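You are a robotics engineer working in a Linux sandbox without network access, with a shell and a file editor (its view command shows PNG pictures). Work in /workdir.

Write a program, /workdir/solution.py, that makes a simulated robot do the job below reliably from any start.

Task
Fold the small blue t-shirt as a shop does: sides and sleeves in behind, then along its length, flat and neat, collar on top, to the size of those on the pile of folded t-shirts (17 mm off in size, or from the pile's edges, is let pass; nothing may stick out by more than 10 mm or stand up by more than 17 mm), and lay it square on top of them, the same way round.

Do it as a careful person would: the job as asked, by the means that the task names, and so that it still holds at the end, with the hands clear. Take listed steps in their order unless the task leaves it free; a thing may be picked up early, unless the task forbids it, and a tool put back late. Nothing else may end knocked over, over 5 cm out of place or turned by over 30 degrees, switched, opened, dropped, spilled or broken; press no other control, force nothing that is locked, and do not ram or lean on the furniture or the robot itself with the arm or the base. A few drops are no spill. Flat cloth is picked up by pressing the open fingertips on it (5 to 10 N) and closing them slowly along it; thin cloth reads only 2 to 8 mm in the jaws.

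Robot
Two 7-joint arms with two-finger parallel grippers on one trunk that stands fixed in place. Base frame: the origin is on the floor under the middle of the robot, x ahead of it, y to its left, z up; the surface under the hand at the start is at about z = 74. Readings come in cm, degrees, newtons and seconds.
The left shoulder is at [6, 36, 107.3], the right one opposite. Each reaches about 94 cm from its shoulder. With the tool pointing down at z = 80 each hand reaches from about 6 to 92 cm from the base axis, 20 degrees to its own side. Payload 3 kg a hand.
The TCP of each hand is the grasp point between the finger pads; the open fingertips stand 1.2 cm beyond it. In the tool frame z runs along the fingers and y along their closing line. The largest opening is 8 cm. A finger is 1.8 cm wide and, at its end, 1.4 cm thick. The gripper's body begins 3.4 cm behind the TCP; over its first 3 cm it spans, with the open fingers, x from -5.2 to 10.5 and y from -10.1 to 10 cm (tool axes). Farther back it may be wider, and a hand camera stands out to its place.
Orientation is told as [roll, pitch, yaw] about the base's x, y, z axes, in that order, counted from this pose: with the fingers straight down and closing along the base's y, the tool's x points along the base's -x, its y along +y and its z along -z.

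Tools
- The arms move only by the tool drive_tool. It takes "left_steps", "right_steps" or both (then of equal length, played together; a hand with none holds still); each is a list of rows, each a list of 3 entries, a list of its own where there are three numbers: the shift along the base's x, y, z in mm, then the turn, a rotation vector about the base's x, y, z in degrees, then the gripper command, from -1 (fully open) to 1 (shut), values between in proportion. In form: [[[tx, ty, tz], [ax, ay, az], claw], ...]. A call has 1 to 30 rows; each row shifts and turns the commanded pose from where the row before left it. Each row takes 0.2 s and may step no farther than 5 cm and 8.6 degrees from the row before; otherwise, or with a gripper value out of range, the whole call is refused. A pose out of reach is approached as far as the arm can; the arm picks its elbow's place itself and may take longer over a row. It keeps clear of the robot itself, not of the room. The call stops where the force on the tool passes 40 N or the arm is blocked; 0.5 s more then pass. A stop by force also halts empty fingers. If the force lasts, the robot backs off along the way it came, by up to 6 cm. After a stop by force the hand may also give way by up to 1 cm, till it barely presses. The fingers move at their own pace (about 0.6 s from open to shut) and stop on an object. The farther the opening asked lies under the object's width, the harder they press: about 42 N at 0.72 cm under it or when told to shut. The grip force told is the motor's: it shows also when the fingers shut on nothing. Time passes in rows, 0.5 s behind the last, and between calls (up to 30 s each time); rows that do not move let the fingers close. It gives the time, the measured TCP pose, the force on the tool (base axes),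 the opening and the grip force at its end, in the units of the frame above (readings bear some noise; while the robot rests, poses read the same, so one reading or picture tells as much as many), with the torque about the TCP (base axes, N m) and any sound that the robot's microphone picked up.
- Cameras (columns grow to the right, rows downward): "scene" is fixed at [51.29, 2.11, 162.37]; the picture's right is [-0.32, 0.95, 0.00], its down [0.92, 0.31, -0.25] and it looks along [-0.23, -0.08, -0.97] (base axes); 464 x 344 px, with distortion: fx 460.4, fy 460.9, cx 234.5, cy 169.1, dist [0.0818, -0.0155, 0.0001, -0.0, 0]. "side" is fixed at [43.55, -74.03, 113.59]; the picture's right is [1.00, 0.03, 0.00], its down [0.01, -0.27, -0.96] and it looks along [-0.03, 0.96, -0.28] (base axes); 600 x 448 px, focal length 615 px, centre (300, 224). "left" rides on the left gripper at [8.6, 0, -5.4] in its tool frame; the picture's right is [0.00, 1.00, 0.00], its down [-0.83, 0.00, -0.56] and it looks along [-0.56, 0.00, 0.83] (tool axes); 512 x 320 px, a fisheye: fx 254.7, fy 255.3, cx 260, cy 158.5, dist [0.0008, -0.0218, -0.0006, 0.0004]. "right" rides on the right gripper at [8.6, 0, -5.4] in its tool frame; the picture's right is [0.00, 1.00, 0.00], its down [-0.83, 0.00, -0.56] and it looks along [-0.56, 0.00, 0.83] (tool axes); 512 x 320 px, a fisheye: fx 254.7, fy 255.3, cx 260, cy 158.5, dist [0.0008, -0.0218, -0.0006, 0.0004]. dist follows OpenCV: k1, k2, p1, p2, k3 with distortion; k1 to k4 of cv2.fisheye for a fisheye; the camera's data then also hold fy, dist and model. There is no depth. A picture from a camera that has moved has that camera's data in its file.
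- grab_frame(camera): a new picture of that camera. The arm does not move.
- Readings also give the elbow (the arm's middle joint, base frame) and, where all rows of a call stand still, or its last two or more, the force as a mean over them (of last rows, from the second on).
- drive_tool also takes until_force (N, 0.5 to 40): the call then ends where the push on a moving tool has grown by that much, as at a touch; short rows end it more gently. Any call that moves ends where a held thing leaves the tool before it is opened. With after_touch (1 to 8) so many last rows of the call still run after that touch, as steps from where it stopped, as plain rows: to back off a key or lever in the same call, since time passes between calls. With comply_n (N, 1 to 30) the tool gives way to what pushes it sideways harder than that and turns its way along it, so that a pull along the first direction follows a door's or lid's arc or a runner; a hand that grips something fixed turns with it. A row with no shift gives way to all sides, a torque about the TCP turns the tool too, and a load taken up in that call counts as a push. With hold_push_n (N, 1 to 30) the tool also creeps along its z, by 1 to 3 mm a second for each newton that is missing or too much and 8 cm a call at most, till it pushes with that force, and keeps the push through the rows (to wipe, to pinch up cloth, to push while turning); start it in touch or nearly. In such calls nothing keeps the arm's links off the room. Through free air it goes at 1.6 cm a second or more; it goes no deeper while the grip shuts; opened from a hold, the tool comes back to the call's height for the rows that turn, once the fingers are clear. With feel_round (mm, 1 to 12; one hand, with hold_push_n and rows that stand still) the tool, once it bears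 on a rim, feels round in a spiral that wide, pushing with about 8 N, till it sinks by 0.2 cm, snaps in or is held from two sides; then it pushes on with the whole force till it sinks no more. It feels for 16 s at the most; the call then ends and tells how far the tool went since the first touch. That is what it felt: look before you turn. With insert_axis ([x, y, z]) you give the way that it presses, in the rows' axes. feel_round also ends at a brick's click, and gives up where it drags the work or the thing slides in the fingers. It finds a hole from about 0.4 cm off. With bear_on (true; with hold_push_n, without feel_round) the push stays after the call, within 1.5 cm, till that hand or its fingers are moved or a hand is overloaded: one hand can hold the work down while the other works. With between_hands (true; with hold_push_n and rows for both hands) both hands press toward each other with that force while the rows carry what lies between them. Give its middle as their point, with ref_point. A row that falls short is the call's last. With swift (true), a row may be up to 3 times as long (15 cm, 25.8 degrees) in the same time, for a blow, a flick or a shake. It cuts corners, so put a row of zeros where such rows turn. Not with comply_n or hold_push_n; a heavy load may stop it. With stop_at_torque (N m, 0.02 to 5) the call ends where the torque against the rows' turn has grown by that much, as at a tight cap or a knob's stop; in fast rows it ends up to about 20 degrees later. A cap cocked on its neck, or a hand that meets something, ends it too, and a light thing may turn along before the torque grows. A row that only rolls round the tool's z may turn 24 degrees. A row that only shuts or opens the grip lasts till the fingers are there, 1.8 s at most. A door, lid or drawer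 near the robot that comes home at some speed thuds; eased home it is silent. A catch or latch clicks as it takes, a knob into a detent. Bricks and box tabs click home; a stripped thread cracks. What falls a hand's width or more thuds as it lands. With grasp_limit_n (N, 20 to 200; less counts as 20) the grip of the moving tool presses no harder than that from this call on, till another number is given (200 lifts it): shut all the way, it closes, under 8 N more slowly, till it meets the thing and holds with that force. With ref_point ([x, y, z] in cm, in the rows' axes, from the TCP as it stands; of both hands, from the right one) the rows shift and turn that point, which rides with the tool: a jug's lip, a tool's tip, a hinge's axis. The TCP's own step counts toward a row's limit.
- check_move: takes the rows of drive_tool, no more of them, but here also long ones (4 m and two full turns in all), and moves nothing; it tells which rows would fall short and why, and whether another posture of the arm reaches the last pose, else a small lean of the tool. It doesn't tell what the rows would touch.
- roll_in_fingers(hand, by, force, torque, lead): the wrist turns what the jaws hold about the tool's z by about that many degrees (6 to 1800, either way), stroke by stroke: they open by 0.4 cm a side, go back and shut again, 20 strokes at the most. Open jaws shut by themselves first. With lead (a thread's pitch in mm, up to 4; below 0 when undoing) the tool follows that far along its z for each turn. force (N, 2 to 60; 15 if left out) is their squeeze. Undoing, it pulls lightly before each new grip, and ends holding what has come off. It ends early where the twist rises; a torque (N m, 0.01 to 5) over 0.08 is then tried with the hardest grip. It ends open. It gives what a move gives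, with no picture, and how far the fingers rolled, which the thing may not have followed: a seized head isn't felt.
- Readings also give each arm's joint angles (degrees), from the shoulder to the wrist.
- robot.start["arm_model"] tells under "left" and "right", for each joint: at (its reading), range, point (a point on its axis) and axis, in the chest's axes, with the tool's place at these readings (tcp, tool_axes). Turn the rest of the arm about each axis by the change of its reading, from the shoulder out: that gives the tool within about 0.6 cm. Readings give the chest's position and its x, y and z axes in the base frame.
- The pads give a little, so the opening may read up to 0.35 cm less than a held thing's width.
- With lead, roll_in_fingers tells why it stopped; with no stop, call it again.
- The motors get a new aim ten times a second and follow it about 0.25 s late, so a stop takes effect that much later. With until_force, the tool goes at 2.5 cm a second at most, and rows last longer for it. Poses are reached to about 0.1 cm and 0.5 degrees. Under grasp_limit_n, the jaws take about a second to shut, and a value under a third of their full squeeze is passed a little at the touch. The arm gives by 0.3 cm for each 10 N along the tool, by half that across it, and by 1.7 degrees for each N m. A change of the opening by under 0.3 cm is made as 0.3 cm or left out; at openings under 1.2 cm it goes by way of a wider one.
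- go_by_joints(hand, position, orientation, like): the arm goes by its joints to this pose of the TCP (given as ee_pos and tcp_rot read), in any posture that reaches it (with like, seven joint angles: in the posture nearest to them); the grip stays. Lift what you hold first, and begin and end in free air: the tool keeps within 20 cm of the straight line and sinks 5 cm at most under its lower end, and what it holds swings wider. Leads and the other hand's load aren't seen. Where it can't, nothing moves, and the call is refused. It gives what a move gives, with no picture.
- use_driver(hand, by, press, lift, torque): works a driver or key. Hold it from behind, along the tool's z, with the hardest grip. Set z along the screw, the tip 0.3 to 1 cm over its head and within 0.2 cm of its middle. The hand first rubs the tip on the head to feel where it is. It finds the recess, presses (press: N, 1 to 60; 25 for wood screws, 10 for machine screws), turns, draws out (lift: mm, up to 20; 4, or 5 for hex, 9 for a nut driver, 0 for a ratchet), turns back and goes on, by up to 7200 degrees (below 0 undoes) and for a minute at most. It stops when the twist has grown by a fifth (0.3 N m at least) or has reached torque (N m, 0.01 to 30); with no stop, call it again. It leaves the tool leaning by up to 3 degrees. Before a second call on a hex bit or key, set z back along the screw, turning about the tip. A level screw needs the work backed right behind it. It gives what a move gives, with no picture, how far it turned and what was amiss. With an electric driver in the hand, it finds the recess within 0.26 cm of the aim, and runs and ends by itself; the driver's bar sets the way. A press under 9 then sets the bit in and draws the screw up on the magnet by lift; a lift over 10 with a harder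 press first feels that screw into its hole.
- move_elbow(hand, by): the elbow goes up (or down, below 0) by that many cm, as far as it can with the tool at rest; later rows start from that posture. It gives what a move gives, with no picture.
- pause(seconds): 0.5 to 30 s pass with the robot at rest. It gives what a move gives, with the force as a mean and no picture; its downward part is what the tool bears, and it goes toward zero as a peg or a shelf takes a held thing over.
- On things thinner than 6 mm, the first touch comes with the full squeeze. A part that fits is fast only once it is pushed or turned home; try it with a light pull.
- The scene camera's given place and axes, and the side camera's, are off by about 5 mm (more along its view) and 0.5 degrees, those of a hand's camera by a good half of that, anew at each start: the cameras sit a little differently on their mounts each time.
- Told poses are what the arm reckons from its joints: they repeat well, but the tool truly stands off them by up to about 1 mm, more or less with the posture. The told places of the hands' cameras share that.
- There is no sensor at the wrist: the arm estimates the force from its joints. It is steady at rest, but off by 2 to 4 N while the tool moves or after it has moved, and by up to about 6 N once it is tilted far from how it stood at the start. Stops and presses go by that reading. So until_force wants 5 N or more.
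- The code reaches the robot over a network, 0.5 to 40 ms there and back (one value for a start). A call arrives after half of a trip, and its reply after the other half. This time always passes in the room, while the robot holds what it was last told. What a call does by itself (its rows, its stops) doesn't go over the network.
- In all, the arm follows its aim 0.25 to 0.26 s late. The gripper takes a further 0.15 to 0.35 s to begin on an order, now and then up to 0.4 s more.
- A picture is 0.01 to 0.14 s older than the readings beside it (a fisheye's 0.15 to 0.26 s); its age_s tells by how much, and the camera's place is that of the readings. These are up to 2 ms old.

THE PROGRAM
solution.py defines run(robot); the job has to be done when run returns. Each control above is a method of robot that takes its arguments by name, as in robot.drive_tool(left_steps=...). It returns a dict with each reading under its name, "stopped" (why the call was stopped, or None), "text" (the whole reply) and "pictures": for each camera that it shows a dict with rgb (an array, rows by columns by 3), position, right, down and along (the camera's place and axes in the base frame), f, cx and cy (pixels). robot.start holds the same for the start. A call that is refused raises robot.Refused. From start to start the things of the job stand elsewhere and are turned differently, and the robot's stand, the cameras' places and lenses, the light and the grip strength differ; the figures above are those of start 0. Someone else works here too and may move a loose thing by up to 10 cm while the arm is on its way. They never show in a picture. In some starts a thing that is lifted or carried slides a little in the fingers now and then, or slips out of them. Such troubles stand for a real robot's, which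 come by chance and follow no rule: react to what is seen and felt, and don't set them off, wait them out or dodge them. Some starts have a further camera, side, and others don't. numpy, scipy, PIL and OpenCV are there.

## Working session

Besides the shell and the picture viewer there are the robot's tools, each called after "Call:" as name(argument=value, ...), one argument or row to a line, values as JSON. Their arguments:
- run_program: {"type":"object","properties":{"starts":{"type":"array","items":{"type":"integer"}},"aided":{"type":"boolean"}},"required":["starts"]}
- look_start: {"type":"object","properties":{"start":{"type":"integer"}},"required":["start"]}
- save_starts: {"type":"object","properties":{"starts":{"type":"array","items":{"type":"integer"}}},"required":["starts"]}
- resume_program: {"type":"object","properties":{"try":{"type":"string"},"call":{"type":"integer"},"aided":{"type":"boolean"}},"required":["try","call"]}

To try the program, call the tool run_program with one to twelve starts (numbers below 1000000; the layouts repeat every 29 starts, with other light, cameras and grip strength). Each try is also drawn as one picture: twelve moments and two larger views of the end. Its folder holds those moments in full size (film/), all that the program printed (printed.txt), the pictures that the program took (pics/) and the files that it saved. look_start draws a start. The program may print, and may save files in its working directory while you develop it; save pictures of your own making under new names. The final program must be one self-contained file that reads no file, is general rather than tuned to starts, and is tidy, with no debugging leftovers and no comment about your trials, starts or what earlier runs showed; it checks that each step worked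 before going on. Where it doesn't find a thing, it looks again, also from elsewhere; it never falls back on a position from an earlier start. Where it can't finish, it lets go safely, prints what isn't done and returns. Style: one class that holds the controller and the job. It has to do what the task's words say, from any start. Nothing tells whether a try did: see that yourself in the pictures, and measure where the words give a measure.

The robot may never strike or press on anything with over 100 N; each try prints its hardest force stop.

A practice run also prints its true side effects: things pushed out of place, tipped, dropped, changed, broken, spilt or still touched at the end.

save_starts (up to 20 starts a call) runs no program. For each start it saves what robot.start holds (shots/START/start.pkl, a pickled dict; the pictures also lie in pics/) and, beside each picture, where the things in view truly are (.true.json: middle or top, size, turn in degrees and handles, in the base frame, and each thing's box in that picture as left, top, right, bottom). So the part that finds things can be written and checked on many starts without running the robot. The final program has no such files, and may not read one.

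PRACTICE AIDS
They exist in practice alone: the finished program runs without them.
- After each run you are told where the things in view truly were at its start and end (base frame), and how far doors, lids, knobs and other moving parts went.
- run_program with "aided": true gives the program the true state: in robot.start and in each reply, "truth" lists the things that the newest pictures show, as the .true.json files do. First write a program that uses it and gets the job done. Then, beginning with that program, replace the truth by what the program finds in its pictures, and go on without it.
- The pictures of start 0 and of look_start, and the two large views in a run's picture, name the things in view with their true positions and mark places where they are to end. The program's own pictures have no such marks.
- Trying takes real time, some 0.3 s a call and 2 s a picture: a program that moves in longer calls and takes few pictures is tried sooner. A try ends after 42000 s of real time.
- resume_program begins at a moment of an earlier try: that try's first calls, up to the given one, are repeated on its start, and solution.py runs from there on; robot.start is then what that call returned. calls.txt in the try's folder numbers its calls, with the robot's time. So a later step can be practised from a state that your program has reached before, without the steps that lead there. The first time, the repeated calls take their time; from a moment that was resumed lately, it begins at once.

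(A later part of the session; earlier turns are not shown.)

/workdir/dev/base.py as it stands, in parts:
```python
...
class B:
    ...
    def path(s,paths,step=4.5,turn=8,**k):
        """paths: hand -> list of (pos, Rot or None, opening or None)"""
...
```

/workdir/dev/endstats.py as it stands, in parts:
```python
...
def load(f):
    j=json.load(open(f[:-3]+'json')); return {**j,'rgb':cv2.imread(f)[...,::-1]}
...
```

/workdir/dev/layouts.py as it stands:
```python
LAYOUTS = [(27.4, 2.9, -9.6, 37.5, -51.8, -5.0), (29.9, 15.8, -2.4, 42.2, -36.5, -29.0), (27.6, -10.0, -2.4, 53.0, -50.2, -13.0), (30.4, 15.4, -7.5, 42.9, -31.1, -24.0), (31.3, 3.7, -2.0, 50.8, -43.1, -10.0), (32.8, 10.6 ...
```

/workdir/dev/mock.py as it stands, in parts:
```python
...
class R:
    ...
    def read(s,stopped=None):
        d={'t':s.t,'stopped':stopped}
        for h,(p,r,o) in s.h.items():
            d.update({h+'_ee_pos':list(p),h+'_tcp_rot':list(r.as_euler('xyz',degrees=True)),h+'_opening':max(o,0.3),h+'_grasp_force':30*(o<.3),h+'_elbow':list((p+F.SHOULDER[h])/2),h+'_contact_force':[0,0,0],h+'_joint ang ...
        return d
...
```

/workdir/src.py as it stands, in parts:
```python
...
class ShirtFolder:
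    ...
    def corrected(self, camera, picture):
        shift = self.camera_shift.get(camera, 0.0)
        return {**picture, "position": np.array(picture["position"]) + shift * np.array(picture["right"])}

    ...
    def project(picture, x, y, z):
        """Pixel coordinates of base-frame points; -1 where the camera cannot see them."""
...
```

Call:
run_program(
  starts=[524,525,527,529,530,531,533,536,537,538,539,540],
  aided=true,
)

```text
start 524: the program ran to its end; ended at 159 s after 99 calls; force stops 0; side effects: none; picture: runs/045_start524/film.png
truly, at the start (base frame, cm): small blue t-shirt middle [50.8, -10.9, 74.2], its own corners (two of the hem, then the upper outer ends) [[27.0, -26.6, 74.2], [28.3, 6.6, 74.2], [63.3, 13.8, 74.3], [61.3, -36.6, 74.3]], the middle of its top edge [71.1, -11.8, 74.2], 100% lying open; folded red t-shirt middle [53.0, -50.2, 77.1], turned -103.0 degrees; folded yellow t-shirt middle [52.8, -50.1, 75.0], turned -105.0 degrees
truly, at the end (base frame, cm): small blue t-shirt middle [52.4, -49.7, 79.2], its own corners (two of the hem, then the upper outer ends) [[60.2, -49.9, 79.0], [59.3, -54.0, 79.1], [57.8, -46.7, 79.2], [55.7, -55.7, 79.5]], the middle of its top edge [63.7, -52.5, 78.3], 29% lying open; folded red t-shirt middle [53.0, -50.2, 77.1], turned -103.0 degrees; folded yellow t-shirt middle [52.8, -50.1, 75.0], turned -105.0 degrees
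The shirt lies on the pile, folded to 23.0 by 19.2 cm; the pile measures 23.4 by 19.3 cm.

start 525: the program ran to its end; ended at 168 s after 102 calls; force stops 0; side effects: none; picture: runs/045_start525/film.png
truly, at the start (base frame, cm): small blue t-shirt middle [53.3, 12.4, 74.2], its own corners (two of the hem, then the upper outer ends) [[28.2, -1.1, 74.2], [32.5, 31.9, 74.2], [68.0, 35.9, 74.3], [61.3, -14.1, 74.2]], the middle of its top edge [73.4, 9.8, 74.2], 100% lying open; folded red t-shirt middle [42.9, -31.1, 77.1], turned -114.0 degrees; folded yellow t-shirt middle [42.7, -30.2, 75.0], turned -117.0 degrees
truly, at the end (base frame, cm): small blue t-shirt middle [42.3, -31.3, 79.3], its own corners (two of the hem, then the upper outer ends) [[50.0, -31.9, 79.0], [48.0, -36.5, 79.0], [48.6, -29.4, 79.1], [44.0, -37.5, 79.7]], the middle of its top edge [52.8, -37.0, 78.2], 30% lying open; folded red t-shirt middle [42.9, -31.1, 77.1], turned -114.0 degrees; folded yellow t-shirt middle [42.7, -30.2, 75.0], turned -117.0 degrees
The shirt lies on the pile, folded to 23.0 by 20.0 cm; the pile measures 23.5 by 19.4 cm.

start 527: the program ran to its end; ended at 161 s after 102 calls; force stops 0; side effects: none; picture: runs/045_start527/film.png
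truly, at the start (base frame, cm): small blue t-shirt middle [55.9, 11.6, 74.2], its own corners (two of the hem, then the upper outer ends) [[33.5, -6.1, 74.2], [32.0, 27.2, 74.2], [66.2, 37.4, 74.3], [68.5, -13.1, 74.3]], the middle of its top edge [76.2, 12.5, 74.2], 100% lying open; folded red t-shirt middle [51.0, -31.2, 77.1], turned -72.0 degrees; folded yellow t-shirt middle [50.8, -30.6, 75.0], turned -74.0 degrees
truly, at the end (base frame, cm): small blue t-shirt middle [51.3, -30.3, 79.4], its own corners (two of the hem, then the upper outer ends) [[58.2, -25.7, 79.6], [60.1, -30.5, 79.2], [54.2, -25.0, 79.4], [56.0, -34.5, 79.4]], the middle of its top edge [61.7, -27.9, 78.2], 28% lying open; folded red t-shirt middle [51.0, -31.2, 77.1], turned -72.0 degrees; folded yellow t-shirt middle [50.8, -30.6, 75.0], turned -74.0 degrees
Not done: laying it square on the pile (it lies 1.6 cm and -0 degrees off).

start 529: the program ran to its end; ended at 176 s after 102 calls; force stops 0; side effects: none; picture: runs/045_start529/film.png
truly, at the start (base frame, cm): small blue t-shirt middle [60.2, 17.3, 74.2], its own corners (two of the hem, then the upper outer ends) [[40.9, -3.7, 74.2], [34.1, 28.9, 74.2], [66.3, 44.4, 74.3], [76.6, -5.1, 74.3]], the middle of its top edge [80.1, 21.4, 74.2], 100% lying open
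truly, at the end (base frame, cm): small blue t-shirt middle [58.4, -34.5, 79.3], its own corners (two of the hem, then the upper outer ends) [[65.4, -37.4, 79.6], [63.8, -39.8, 79.1], [64.9, -33.4, 79.3], [58.7, -41.1, 79.7]], the middle of its top edge [68.6, -39.7, 78.3], 28% lying open; folded red t-shirt middle [59.4, -35.4, 77.1], turned -121.0 degrees; folded yellow t-shirt middle [59.2, -34.6, 75.0], turned -124.0 degrees
The shirt lies on the pile, folded to 22.2 by 18.6 cm; the pile measures 22.8 by 18.9 cm.

start 530: the program ran to its end; ended at 153 s after 102 calls; force stops 0; side effects: none; picture: runs/045_start530/film.png
truly, at the start (base frame, cm): small blue t-shirt middle [57.5, -2.0, 74.2], its own corners (two of the hem, then the upper outer ends) [[33.9, -18.0, 74.2], [34.9, 15.3, 74.2], [69.7, 22.8, 74.3], [68.2, -27.6, 74.3]], the middle of its top edge [77.8, -2.6, 74.2], 100% lying open; folded red t-shirt middle [54.1, -39.0, 77.1], turned -64.0 degrees; folded yellow t-shirt middle [53.8, -39.0, 75.0], turned -67.0 degrees
truly, at the end (base frame, cm): small blue t-shirt middle [53.9, -38.4, 79.5], its own corners (two of the hem, then the upper outer ends) [[60.6, -33.6, 79.4], [62.0, -36.5, 79.2], [55.8, -33.0, 79.2], [59.4, -41.6, 79.7]], the middle of its top edge [64.5, -33.6, 78.1], 28% lying open; folded red t-shirt middle [54.1, -39.0, 77.1], turned -64.0 degrees; folded yellow t-shirt middle [53.8, -39.0, 75.0], turned -67.0 degrees
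The shirt lies on the pile, folded to 23.0 by 19.1 cm; the pile measures 23.4 by 19.4 cm.

start 531: the program ran to its end; ended at 162 s after 102 calls; force stops 0; side effects: none; picture: runs/045_start531/film.png
truly, at the start (base frame, cm): small blue t-shirt middle [48.6, -5.7, 74.2], its own corners (two of the hem, then the upper outer ends) [[27.7, -25.1, 74.2], [23.6, 7.9, 74.2], [56.9, 20.7, 74.3], [63.1, -29.3, 74.3]], the middle of its top edge [68.7, -3.2, 74.2], 100% lying open; folded red t-shirt middle [44.1, -41.2, 77.1], turned -95.0 degrees; folded yellow t-shirt middle [44.0, -41.3, 75.0], turned -97.0 degrees; box of laundry bluing middle [88.5, -56.0, 80.0], turned -85.0 degrees
truly, at the end (base frame, cm): small blue t-shirt middle [43.2, -41.4, 79.3], its own corners (two of the hem, then the upper outer ends) [[50.8, -40.8, 79.6], [50.3, -43.9, 79.0], [48.0, -37.6, 79.2], [46.2, -47.1, 79.7]], the middle of its top edge [55.0, -42.4, 78.3], 29% lying open; folded red t-shirt middle [44.1, -41.2, 77.1], turned -95.0 degrees; folded yellow t-shirt middle [44.0, -41.3, 75.0], turned -97.0 degrees
The shirt lies on the pile, folded to 22.9 by 18.9 cm; the pile measures 22.7 by 18.9 cm.

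start 533: the program ran to its end; ended at 162 s after 100 calls; force stops 0; side effects: none; picture: runs/045_start533/film.png
truly, at the start (base frame, cm): small blue t-shirt middle [52.1, 11.2, 74.2], its own corners (two of the hem, then the upper outer ends) [[25.2, 1.6, 74.2], [34.4, 33.6, 74.2], [70.1, 32.3, 74.3], [56.2, -16.2, 74.3]], the middle of its top edge [71.6, 5.6, 74.2], 100% lying open; folded red t-shirt middle [49.8, -40.1, 77.1], turned -111.0 degrees; folded yellow t-shirt middle [49.6, -39.4, 75.0], turned -114.0 degrees
truly, at the end (base frame, cm): small blue t-shirt middle [49.4, -39.2, 79.3], its own corners (two of the hem, then the upper outer ends) [[57.3, -39.6, 79.0], [56.6, -42.9, 79.1], [56.0, -36.1, 79.2], [51.8, -45.4, 79.5]], the middle of its top edge [60.4, -43.4, 78.3], 29% lying open; folded yellow t-shirt middle [49.6, -39.4, 75.0], turned -114.0 degrees
The shirt lies on the pile, folded to 23.1 by 18.7 cm; the pile measures 23.2 by 19.2 cm.

start 536: the program ran to its end; ended at 164 s after 98 calls; force stops 0; side effects: none; picture: runs/045_start536/film.png
truly, at the start (base frame, cm): small blue t-shirt middle [55.8, -5.6, 74.2], its own corners (two of the hem, then the upper outer ends) [[32.3, -21.7, 74.2], [33.1, 11.6, 74.2], [67.9, 19.3, 74.3], [66.7, -31.1, 74.3]], the middle of its top edge [76.1, -6.1, 74.2], 100% lying open; folded red t-shirt middle [46.3, -40.3, 77.1], turned -100.0 degrees; folded yellow t-shirt middle [46.1, -40.3, 75.0], turned -103.0 degrees
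truly, at the end (base frame, cm): small blue t-shirt middle [45.1, -40.7, 79.3], its own corners (two of the hem, then the upper outer ends) [[53.7, -40.0, 79.1], [52.4, -44.9, 79.1], [48.0, -41.8, 78.6], [47.6, -46.2, 79.5]], the middle of its top edge [56.0, -43.2, 78.3], 28% lying open; folded red t-shirt middle [46.3, -40.3, 77.1], turned -100.0 degrees; folded yellow t-shirt middle [46.1, -40.3, 75.0], turned -103.0 degrees
The shirt lies on the pile, folded to 22.3 by 18.6 cm; the pile measures 22.8 by 18.9 cm.

start 537: the program ran to its end; ended at 157 s after 97 calls; force stops 0; side effects: none; picture: runs/045_start537/film.png
truly, at the start (base frame, cm): small blue t-shirt middle [56.9, 0.8, 74.2], its own corners (two of the hem, then the upper outer ends) [[35.8, -18.4, 74.2], [32.0, 14.7, 74.2], [65.4, 27.1, 74.3], [71.2, -23.0, 74.3]], the middle of its top edge [77.1, 3.1, 74.2], 100% lying open; folded red t-shirt middle [44.4, -49.2, 77.1], turned -62.0 degrees; folded yellow t-shirt middle [44.0, -49.3, 75.0], turned -64.0 degrees
truly, at the end (base frame, cm): small blue t-shirt middle [43.6, -48.9, 79.3], its own corners (two of the hem, then the upper outer ends) [[49.9, -43.5, 79.1], [51.3, -47.6, 79.1], [45.4, -42.1, 79.1], [49.4, -51.7, 79.9]], the middle of its top edge [53.6, -42.8, 78.3], 28% lying open; folded red t-shirt middle [44.4, -49.2, 77.1], turned -62.0 degrees; folded yellow t-shirt middle [44.0, -49.3, 75.0], turned -64.0 degrees
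The shirt lies on the pile, folded to 22.6 by 18.7 cm; the pile measures 22.9 by 19.1 cm.

start 538: the program ran to its end; ended at 171 s after 106 calls; force stops 0; side effects: none; picture: runs/045_start538/film.png
truly, at the start (base frame, cm): small blue t-shirt middle [49.3, -6.3, 74.2], its own corners (two of the hem, then the upper outer ends) [[24.0, -19.5, 74.2], [28.7, 13.4, 74.2], [64.2, 17.1, 74.3], [57.1, -32.9, 74.3]], the middle of its top edge [69.4, -9.2, 74.2], 100% lying open; folded red t-shirt middle [48.4, -56.6, 77.1], turned -91.0 degrees; folded yellow t-shirt middle [48.2, -56.4, 75.0], turned -93.0 degrees; box of laundry bluing middle [88.5, -61.0, 80.0], turned -85.0 degrees
truly, at the end (base frame, cm): small blue t-shirt middle [47.6, -56.2, 79.3], its own corners (two of the hem, then the upper outer ends) [[55.1, -53.6, 79.1], [55.0, -58.5, 79.0], [51.6, -54.7, 78.6], [51.7, -61.2, 79.6]], the middle of its top edge [59.7, -56.3, 78.3], 30% lying open; folded yellow t-shirt middle [48.2, -56.4, 75.0], turned -93.0 degrees
The shirt lies on the pile, folded to 23.2 by 19.0 cm; the pile measures 23.0 by 19.1 cm.

start 539: the program ran to its end; ended at 166 s after 100 calls; force stops 0; side effects: none; picture: runs/045_start539/film.png
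truly, at the start (base frame, cm): small blue t-shirt middle [49.4, -4.8, 74.2], its own corners (two of the hem, then the upper outer ends) [[26.8, -22.2, 74.2], [25.7, 11.1, 74.2], [60.1, 20.8, 74.3], [61.7, -29.6, 74.3]], the middle of its top edge [69.7, -4.1, 74.2], 100% lying open; folded red t-shirt middle [45.8, -50.6, 77.1], turned -113.0 degrees; folded yellow t-shirt middle [45.6, -49.7, 75.0], turned -116.0 degrees
truly, at the end (base frame, cm): small blue t-shirt middle [45.1, -50.2, 79.3], its own corners (two of the hem, then the upper outer ends) [[53.4, -52.2, 79.6], [51.7, -55.0, 79.0], [50.7, -46.9, 79.2], [46.6, -56.7, 79.6]], the middle of its top edge [55.5, -54.6, 78.3], 27% lying open; folded red t-shirt middle [45.8, -50.6, 77.1], turned -113.0 degrees; folded yellow t-shirt middle [45.6, -49.7, 75.0], turned -116.0 degrees
The shirt lies on the pile, folded to 22.2 by 18.7 cm; the pile measures 23.0 by 19.0 cm.

start 540: the program ran to its end; ended at 153 s after 97 calls; force stops 0; side effects: none; picture: runs/045_start540/film.png
truly, at the start (base frame, cm): small blue t-shirt middle [57.1, 8.5, 74.2], its own corners (two of the hem, then the upper outer ends) [[34.1, -8.3, 74.2], [33.9, 25.0, 74.2], [68.4, 33.8, 74.3], [68.8, -16.7, 74.3]], the middle of its top edge [77.4, 8.6, 74.2], 100% lying open; folded red t-shirt middle [59.5, -39.7, 77.1], turned -104.0 degrees; folded yellow t-shirt middle [59.3, -39.5, 75.0], turned -107.0 degrees
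truly, at the end (base frame, cm): small blue t-shirt middle [58.4, -39.2, 79.2], its own corners (two of the hem, then the upper outer ends) [[66.5, -38.2, 79.0], [65.0, -43.4, 79.0], [63.5, -35.6, 79.1], [61.8, -44.6, 79.7]], the middle of its top edge [69.9, -42.0, 78.3], 30% lying open; folded red t-shirt middle [59.5, -39.7, 77.1], turned -104.0 degrees; folded yellow t-shirt middle [59.3, -39.5, 75.0], turned -107.0 degrees
The shirt lies on the pile, folded to 23.4 by 19.6 cm; the pile measures 23.3 by 19.2 cm.
```

```bash
cd /workdir && cp src.py solution.py && cat > dev/endtrue.py <<'EOF'
import sys,json,numpy as np
exec(open('/workdir/dev/layouts.py').read())
np.set_printoptions(precision=1,suppress=True,linewidth=220,floatmode='fixed',sign='+')
def R(a): a=np.radians(a); return np.array([[np.cos(a),-np.sin(a)],[np.sin(a),np.cos(a)]])
for d in sys.argv[1:]:
    n=int(d.split('start')[-1]); P=np.array(LAYOUTS[n%29][3:]); T=json.load(open(d+'/end_truth.json'))
    b=T['small blue t-shirt']; c=(np.array(b['corners'])[:,:2]-P[:2])@R(P[2])
    print(n,'top above pile %.1f'%(b['top_z']-78.2),'size',b.get('size'),'corners',*c)
print(json.dumps(T)[:2500])
EOF
python3 dev/endtrue.py runs/045_*; python3 dev/endstats.py runs/045_*; rm -f /tmp/m.png; python3 dev/endview.py runs/045_*
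```

```text
524 top above pile 3.4 size None corners [+12.1  -5.1] [+10.7  +9.2] [-9.9 +9.7] [-10.5  -8.6]
525 top above pile 3.0 size None corners [+10.1 -10.1] [+11.0  +8.2] [-10.4  +9.1] [-11.0  -9.0]
527 top above pile 3.6 size None corners [-8.5 -8.5] [+10.2  -9.4] [ +9.3 +10.9] [-9.0 +9.6]
529 top above pile 3.8 size None corners [+10.0  -8.8] [+9.8 +9.4] [-11.3  +8.6] [-11.3  -8.5]
530 top above pile 3.6 size None corners [-10.3  -7.3] [+10.1  -8.2] [+11.4  +8.0] [-9.4 +8.9]
531 top above pile 3.5 size None corners [+10.0  -9.9] [+10.7  +8.1] [-10.0  +9.2] [-10.7  -9.2]
533 top above pile 3.1 size None corners [+10.7  -8.6] [ +9.5 +10.1] [-11.6  +9.2] [-10.3  -8.4]
536 top above pile 3.0 size None corners [+9.7 -9.5] [+9.5 +8.4] [-11.0  +8.8] [-11.1  -8.8]
537 top above pile 4.0 size None corners [-10.3  -8.6] [+10.5  -8.2] [+10.4  +9.8] [-10.5  +8.6]
538 top above pile 3.2 size None corners [-11.0  -8.4] [+10.1  -9.2] [+10.2  +9.9] [-10.3  +9.8]
539 top above pile 3.7 size None corners [+9.6 -9.2] [+10.3  +8.6] [-10.4  +8.4] [-10.6  -8.6]
540 top above pile 3.1 size None corners [+9.9 -9.3] [+9.5 +9.6] [-11.7  +9.3] [-11.3  -8.9]
{"small blue t-shirt": {"name": "small blue t-shirt", "centre": [58.4, -39.2, 79.2], "corners": [[66.9, -51.1, 78.7], [71.0, -32.7, 79.1], [50.4, -27.8, 79.4], [46.4, -45.6, 78.6]], "top_z": 81.3, "own_corners": [[66.5, -38.2, 79.0], [65.0, -43.4, 79.0], [63.5, -35.6, 79.1], [61.8, -44.6, 79.7]], "lies_open": 0.3, "neck": [69.9, -42.0, 78.3]}, "folded red t-shirt": {"name": "folded red t-shirt", "centre": [59.5, -39.7, 77.1], "size": [18.9, 22.9, 2.1], "yaw": -104.0, "tilt": 0, "foot_top_z": [76.1, 78.2]}, "folded yellow t-shirt": {"name": "folded yellow t-shirt", "centre": [59.3, -39.5, 75.0], "size": [18.9, 22.9, 2.1], "yaw": -107.0,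 "tilt": 0, "foot_top_z": [73.8, 76.2]}}
start  L   heading  left(fold,collar) right(fold,collar) fold collar | length width
524  2 [-0.5 +0.3 +0.1 +0.1 +0.4 +0.0 +0.7 +0.2 +0.3]
525  3 [-1.1 -0.2 -0.3 +1.0 +1.5 +0.1 +0.5 +0.0 +1.0]
527  5 [+0.7 -0.2 +0.6 -0.6 +0.2 -1.9 +1.0 -1.1 +0.4]
529  7 [+1.2 -0.0 +0.4 -0.4 -0.4 +0.4 -0.5 -0.5 -0.3]
530  8 [-2.0 +0.5 +0.7 -1.3 -0.4 -0.9 +1.3 +0.0 +0.1]
531  9 [-0.7 +0.2 -0.3 +0.3 +0.4 +0.3 -0.0 -0.0 +0.1]
533 11 [+1.8 -0.4 +0.2 -0.1 -0.3 +0.7 +0.4 +0.2 -0.2]
536 14 [-1.6 -0.7 -0.8 +0.1 +0.8 +0.1 -0.3 -0.5 -0.3]
537 15 [+2.2 -0.1 +0.6 -0.4 -0.6 +0.0 +0.3 -0.3 -0.2]
538 16 [+0.9 +0.3 +0.3 -0.2 -0.4 +0.5 +0.3 +0.3 -0.0]
539 17 [-0.6 -0.1 -0.0 -0.3 -0.0 +0.1 -0.3 -0.8 -0.2]
540 18 [+1.6 +0.0 +0.5 +0.5 +0.4 +0.8 -0.1 +0.5 +0.7]
mean   [+0.2 -0.0 +0.2 -0.1 +0.1 +0.0 +0.3 -0.2 +0.1]
std    [+1.4 +0.3 +0.4 +0.5 +0.6 +0.7 +0.5 +0.5 +0.4]
```

View /tmp/m.png

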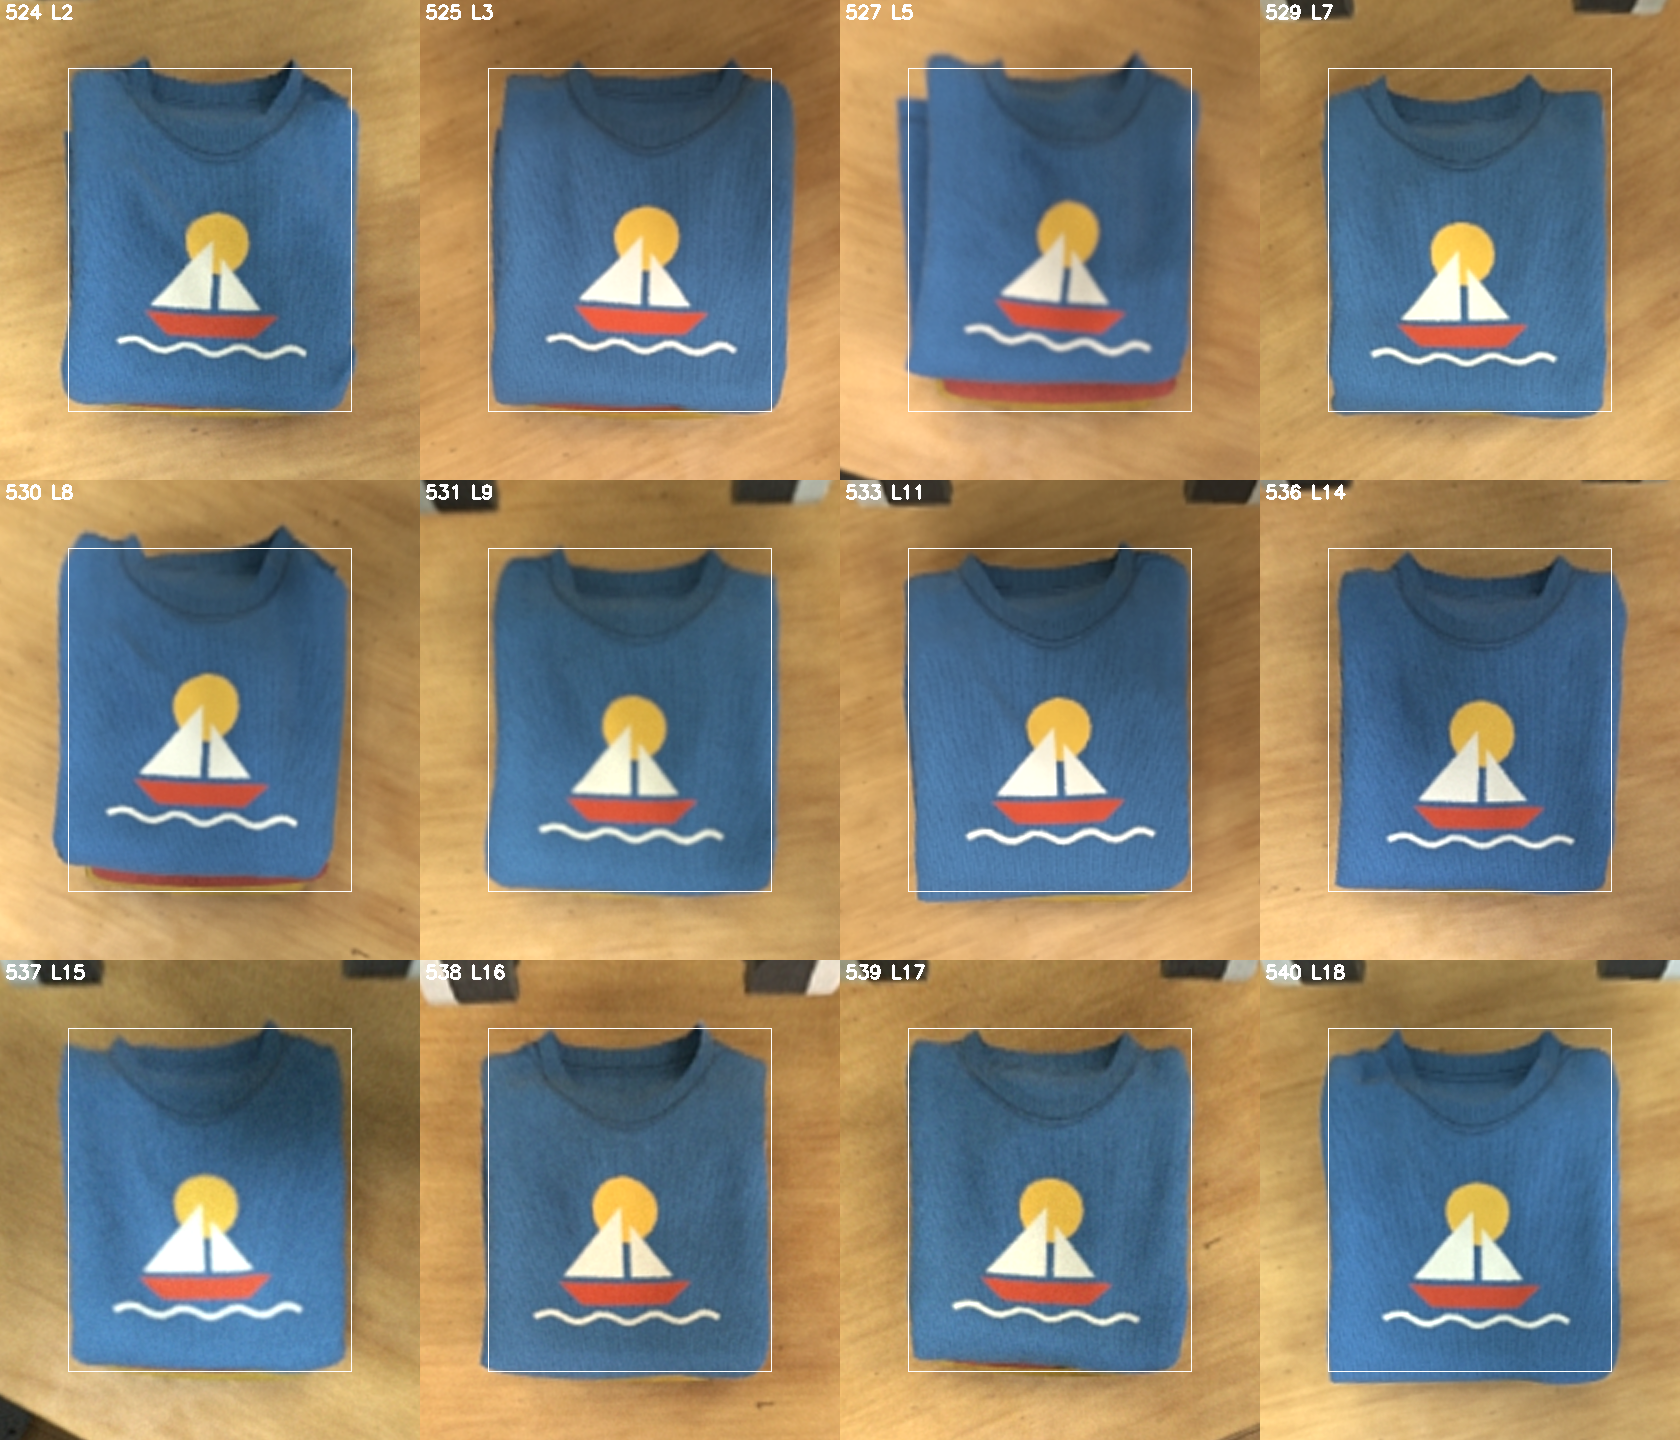

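```bash
cd /workdir && cat > dev/sidecrop2.py <<'EOF'
import sys,glob,json,cv2,numpy as np
sys.path[:0]=['/workdir']
import src
exec(open('/workdir/dev/layouts.py').read())
def load(f):
    j=json.load(open(f[:-3]+'json')); return {**j,'rgb':cv2.imread(f)}
def cam(d,c):
    f=sorted(glob.glob(d+f'/pics/*_{c}.png'))
    if not f: return None
    p=json.load(open(d+f'/pics/000_{c}.json'))
    try: p=json.load(open(f[-1][:-3]+'json'))
    except Exception: pass
    return {**p,'rgb':cv2.imread(f[-1])}
ims=[]
for d in sys.argv[1:]:
    n=int(d.split('start')[-1]); P=np.array(LAYOUTS[n%29][3:]); p=cam(d,'side')
    if p is None: continue
    try: top=json.load(open(d+'/end_truth.json'))['small blue t-shirt']['top_z']-78.2
    except Exception: top=0
    u,v=src.ShirtFolder.project(p,*np.float32([P[0],P[1],78])); u,v=float(u),float(v)
    dist=np.linalg.norm(np.array(p['position'])-(P[0],P[1],78)); r=17*p['f']/dist
    im=cv2.warpAffine(p['rgb'],np.array([[r/260,0,u-r],[0,r/260,v-r*.7]]),(520,364),flags=cv2.INTER_CUBIC|cv2.WARP_INVERSE_MAP)
    cv2.putText(im,'%d %.1f'%(n,top),(5,18),0,.6,(255,255,255),2); ims.append(im)
while len(ims)%3: ims.append(ims[0]*0)
cv2.imwrite('/tmp/m.png',np.vstack([np.hstack(ims[i:i+3]) for i in range(0,len(ims),3)]))
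EOF
rm -f /tmp/m.png; python3 dev/sidecrop2.py runs/045_*; ls runs/045_start537/pics | tail -12; cat dev/sleeves.py
```

```text
108_right.json
108_right.png
114_right.json
114_right.png
115_scene.json
115_scene.png
116_right.json
116_right.png
117_left.json
117_left.png
118_side.json
118_side.png
import sys,re,numpy as np
np.set_printoptions(precision=1,suppress=True,linewidth=220,floatmode='fixed',sign='+')
def R(a): a=np.radians(a); return np.array([[np.cos(a),-np.sin(a)],[np.sin(a),np.cos(a)]])
def nums(l): return np.array([float(x) for x in re.findall(r'-?\d+\.?\d*',l)])
for d in sys.argv[1:]:
    T=None; out=[]; pre=''
    for l in open(d+'/log.txt'):
        if 'Tblue' in l: v=nums(l); T=dict(c=v[:3],own=v[3:15].reshape(4,3),neck=v[15:18],top=v[18])
        if l.startswith('square_up') and T and np.linalg.norm(T['neck'][:2]-T['own'][0,:2])>35 and np.linalg.norm(nums(l)[:2]-T['own'][:2,:2].mean(0))<4:
            s=nums(l); pre='strip '+' '.join(str(np.r_[(p[:2]-s[:2])@R(s[2]),p[2]-74]) for p in T['own'][2:])+' top %.1f'%(T['top']-74)
        if l.startswith('measure_folded blue'):
            v=nums(l); z=74 if T['c'][2]<78 else 78.2
            out.append(' '.join(str(np.r_[(p[:2]-v[:2])@R(v[2]),p[2]-z]) for p in T['own'][2:])+' top %.1f com %.1f'%(T['top']-z,T['c'][2]-z))
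    if out: print(d[5:].ljust(13),pre,'|',out[0],'|',out[-1])
```

View /tmp/m.png

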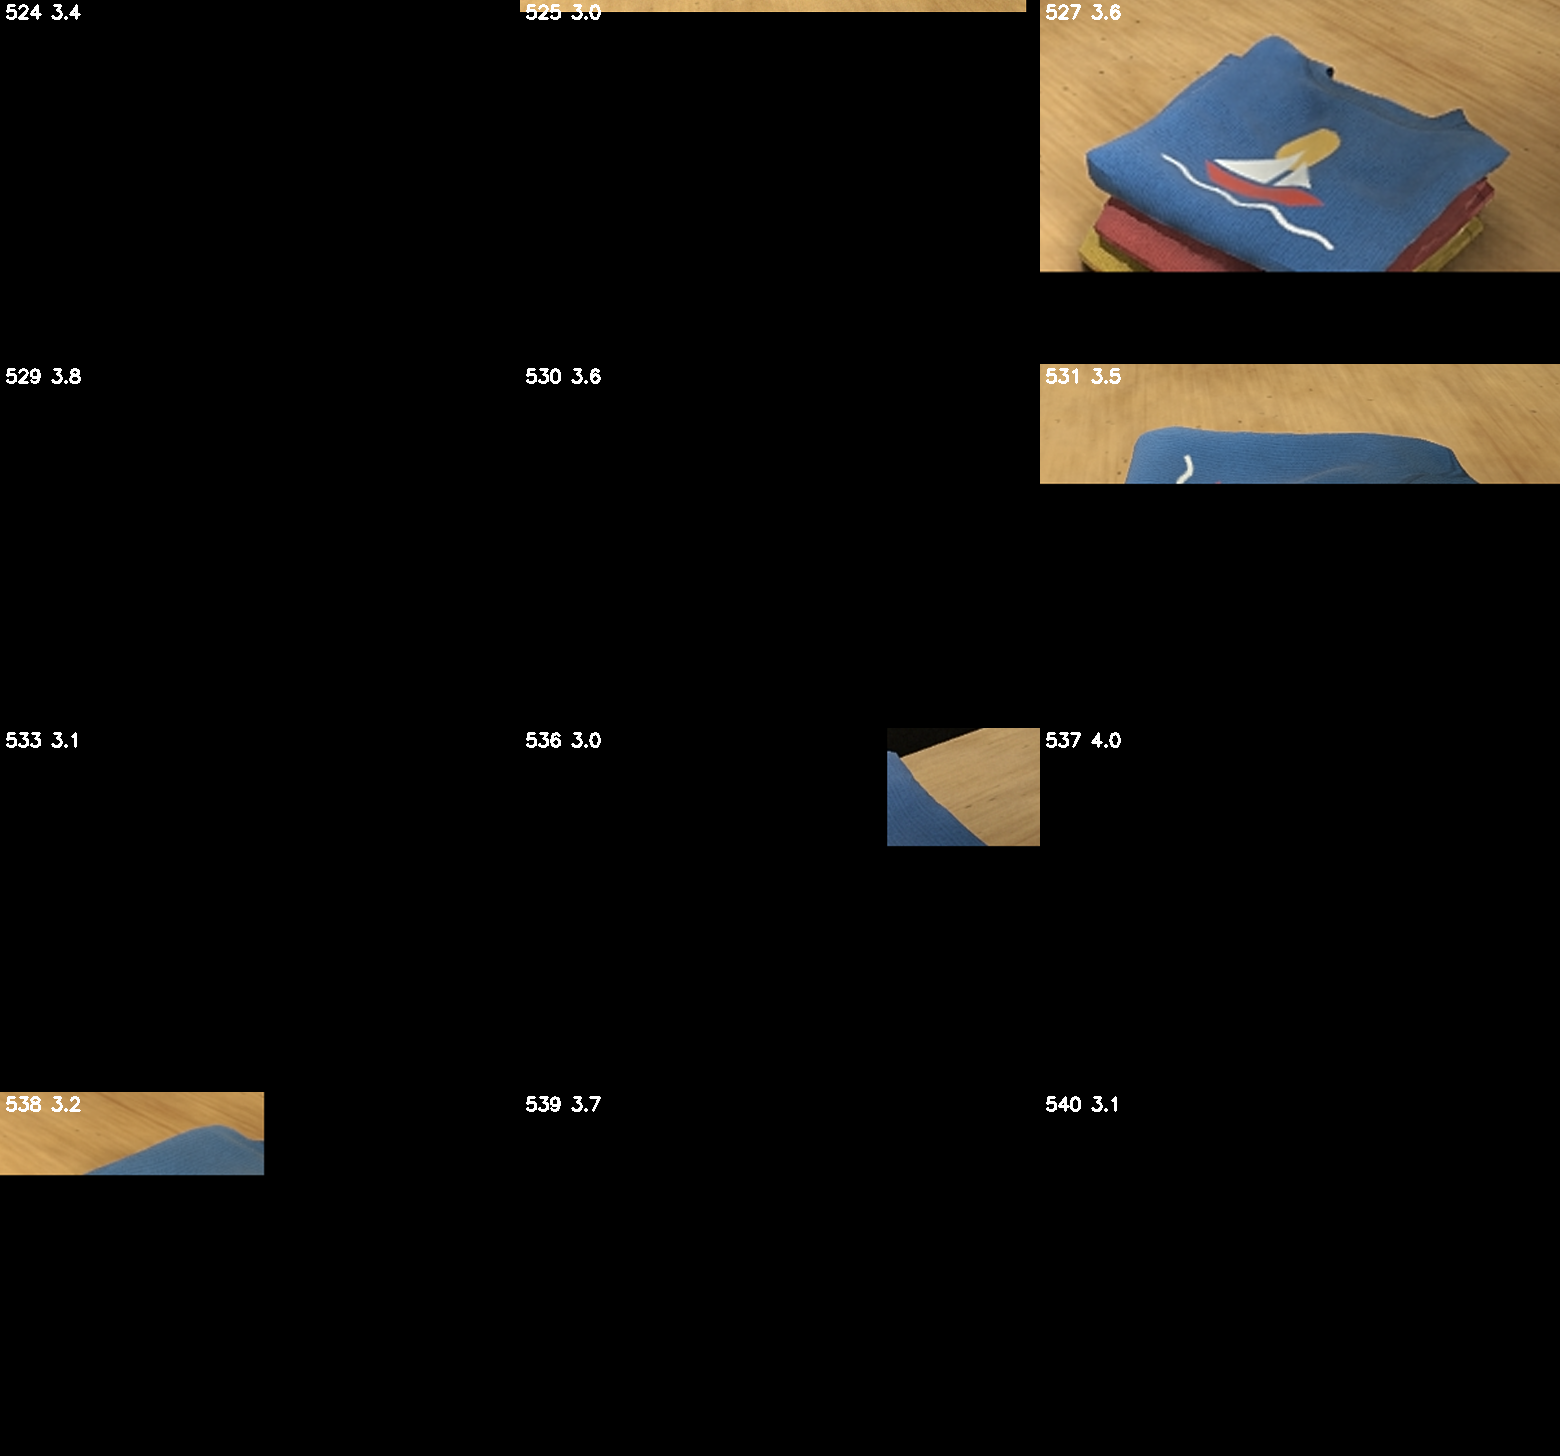

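```bash
cd /workdir && python3 dev/sleeves.py runs/035_* runs/037_* | cut -c1-260; python3 - <<'EOF'
import cv2,glob,numpy as np
ims=[]
for n in (537,529,539,530,527,531,524,536,525):
    im=cv2.imread(sorted(glob.glob(f'runs/045_start{n}/film/*'))[-1])
    b,g,r=cv2.split(im.astype(int)); m=((b-r>25)&(b>g)).astype('u1')
    k,l,s,c=cv2.connectedComponentsWithStats(m); i=1+np.argmax(s[1:,4]); u,v=c[i]; R=75
    o=cv2.warpAffine(im,np.array([[R/260,0,u-R],[0,R/260,v-R*.8]]),(520,416),flags=cv2.INTER_CUBIC|cv2.WARP_INVERSE_MAP)
    cv2.putText(o,str(n),(5,18),0,.6,(255,255,255),2); ims.append(o)
cv2.imwrite('/tmp/m.png',np.vstack([np.hstack(ims[i:i+3]) for i in range(0,9,3)]))
EOF
```

```text
035_start291  strip [+34.1  -4.7  +1.8] [+33.8  +4.6  +1.1] top 2.5 | [+2.5 +4.3 +0.9] [+2.3 -4.9 +1.4] top 3.3 com 1.2 | [+2.9 +4.6 +1.2] [+2.4 -4.9 +1.3] top 3.1 com 1.1
035_start293  strip [+34.6  -4.9  +1.6] [+34.4  +5.1  +0.7] top 2.1 | [+2.7 +5.4 +1.0] [+2.3 -4.8 +1.3] top 3.0 com 1.2 | [+3.1 +5.2 +1.0] [+2.3 -5.1 +1.4] top 3.1 com 1.1
035_start294  strip [+33.4  -4.6  +1.9] [+34.9  +4.4  +1.2] top 2.9 | [+2.2 +5.2 +0.9] [+3.6 -4.2 +1.4] top 3.5 com 1.3 | [+2.4 +5.1 +1.0] [+3.3 -4.4 +1.4] top 3.0 com 1.1
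035_start295  strip [+34.5  -4.8  +1.8] [+34.2  +5.0  +1.1] top 2.1 | [+2.6 +5.1 +0.9] [+2.4 -4.9 +1.6] top 3.4 com 1.2 | [+2.6 +5.0 +0.9] [+1.7 -5.2 +1.3] top 3.0 com 1.1
035_start296  strip [+34.2  -5.1  +2.3] [+34.6  +5.2  +1.0] top 2.3 | [+3.4 +5.5 +1.0] [+3.3 -4.9 +1.4] top 3.2 com 1.2 | [+3.2 +5.9 +1.0] [+2.4 -4.9 +1.3] top 3.1 com 1.1
035_start298  strip [+34.3  -4.3  +1.7] [+33.7  +5.6  +0.7] top 2.4 | [+3.4 +4.6 +0.9] [+2.9 -5.4 +1.5] top 3.9 com 1.2 | [+2.9 +5.0 +1.0] [+1.8 -5.3 +1.3] top 3.6 com 1.1
035_start299  strip [+34.4  -5.6  +1.5] [+34.3  +5.5  +0.8] top 2.1 | [+3.4 +5.1 +1.0] [+2.7 -5.6 +1.5] top 4.0 com 1.3 | [+3.5 +5.0 +1.0] [+2.6 -5.7 +1.3] top 3.4 com 1.2
035_start300  strip [+34.6  -5.0  +1.7] [+34.5  +5.4  +1.0] top 2.1 | [+3.7 +5.2 +1.1] [+2.8 -5.2 +1.5] top 3.9 com 1.3 | [+4.6 +5.4 +1.0] [+3.0 -5.2 +1.4] top 3.4 com 1.1
035_start301  strip [+34.2  -3.9  +1.6] [+33.9  +4.6  +1.1] top 2.2 | [+2.3 +4.4 +1.1] [+2.0 -4.4 +1.3] top 3.5 com 1.2 | [+3.4 +4.5 +1.1] [+2.4 -4.2 +1.2] top 3.2 com 1.1
035_start304  strip [+35.1  -4.6  +1.3] [+34.3  +5.5  +1.1] top 2.1 | [+2.8 +4.9 +1.0] [+1.9 -5.2 +1.5] top 3.4 com 1.3 | [+3.5 +4.5 +1.3] [+2.2 -5.5 +1.5] top 3.3 com 1.1
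035_start305  strip [+34.6  -4.8  +1.4] [+33.7  +5.7  +1.1] top 2.4 | [+2.5 +4.6 +0.9] [+1.8 -5.0 +1.6] top 4.0 com 1.3 | [+2.8 +5.2 +1.0] [+2.1 -4.6 +1.5] top 3.5 com 1.2
035_start307  strip [+35.1  -4.7  +1.3] [+34.0  +5.6  +0.5] top 2.3 | [+3.0 +5.1 +1.0] [+2.2 -5.1 +2.3] top 3.4 com 1.3 | [+3.0 +4.8 +1.2] [+2.0 -5.4 +1.6] top 3.0 com 1.1
037_start349  strip [+34.9  -4.9  +1.4] [+34.7  +5.1  +0.6] top 2.2 | [+3.4 +5.0 +1.3] [+3.2 -4.8 +1.4] top 3.6 com 1.3 | [+3.2 +4.8 +1.1] [+2.7 -4.9 +1.7] top 3.5 com 1.2
037_start351  strip [+33.7  -5.0  +1.7] [+33.3  +5.7  +1.0] top 2.3 | [+4.2 +5.0 +0.9] [+2.7 -5.9 +1.5] top 3.8 com 1.3 | [+3.8 +5.0 +1.0] [+2.3 -5.8 +1.7] top 3.3 com 1.1
037_start353  strip [+34.4  -4.6  +1.7] [+34.7  +5.0  +0.6] top 2.2 | [+2.8 +4.7 +0.9] [+3.1 -4.6 +1.6] top 3.3 com 1.2 | [+0.0 +3.9 +0.9] [+1.1 -5.3 +1.4] top 9.9 com 2.1
037_start354  strip [+34.0  -5.1  +1.6] [+34.3  +4.5  +0.8] top 2.5 | [+2.3 +4.9 +0.9] [+3.2 -4.6 +1.4] top 3.4 com 1.2 | [+2.8 +5.2 +0.9] [+3.0 -4.6 +1.5] top 3.3 com 1.1
037_start356  strip [+34.8  -4.4  +1.8] [+34.0  +5.2  +1.0] top 2.2 | [+4.1 +4.1 +0.9] [+2.4 -5.4 +1.4] top 3.8 com 1.2 | [+5.1 +4.8 +1.0] [+3.9 -4.8 +1.4] top 3.3 com 1.1
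037_start357  strip [+34.8  -4.6  +1.7] [+34.6  +5.4  +0.6] top 2.1 | [+3.8 +5.2 +0.9] [+3.6 -4.9 +1.4] top 4.1 com 1.3 | [+4.1 +4.9 +1.0] [+3.3 -5.1 +1.4] top 3.6 com 1.1
037_start358  strip [+34.2  -4.8  +1.6] [+34.1  +5.4  +1.0] top 2.8 | [+3.4 +4.9 +1.0] [+2.5 -5.1 +1.4] top 3.8 com 1.3 | [+3.7 +4.6 +0.9] [+2.6 -5.3 +1.4] top 3.6 com 1.1
037_start359  strip [+34.5  -4.7  +1.6] [+34.6  +5.5  +1.0] top 2.0 | [+1.1 -1.5 +0.5] [+2.9 -5.1 +1.3] top 3.6 com 1.3 | [+1.2 -0.4 +0.9] [+2.8 -4.8 +1.2] top 3.1 com 1.2
037_start360  strip [+34.1  -3.9  +1.7] [+34.4  +4.8  +1.1] top 2.2 | [+2.0 +4.2 +0.9] [+1.9 -4.8 +1.4] top 3.1 com 1.2 | [+3.4 +4.9 +0.9] [+2.8 -4.4 +1.3] top 3.0 com 1.1
037_start361  strip [+34.4  -4.6  +1.6] [+34.2  +4.9  +1.1] top 2.1 | [+2.8 +4.9 +1.0] [+2.5 -4.9 +1.3] top 3.7 com 1.3 | [+3.5 +4.9 +1.0] [+2.5 -5.0 +1.3] top 3.2 com 1.1Traceback (most recent call last):
  File "<stdin>", line 6, in <module>
    return _wrapfunc(a, 'argmax', axis=axis, out=out, **kwds)
    return bound(*args, **kwds)
ValueError: attempt to get argmax of an empty sequence
```

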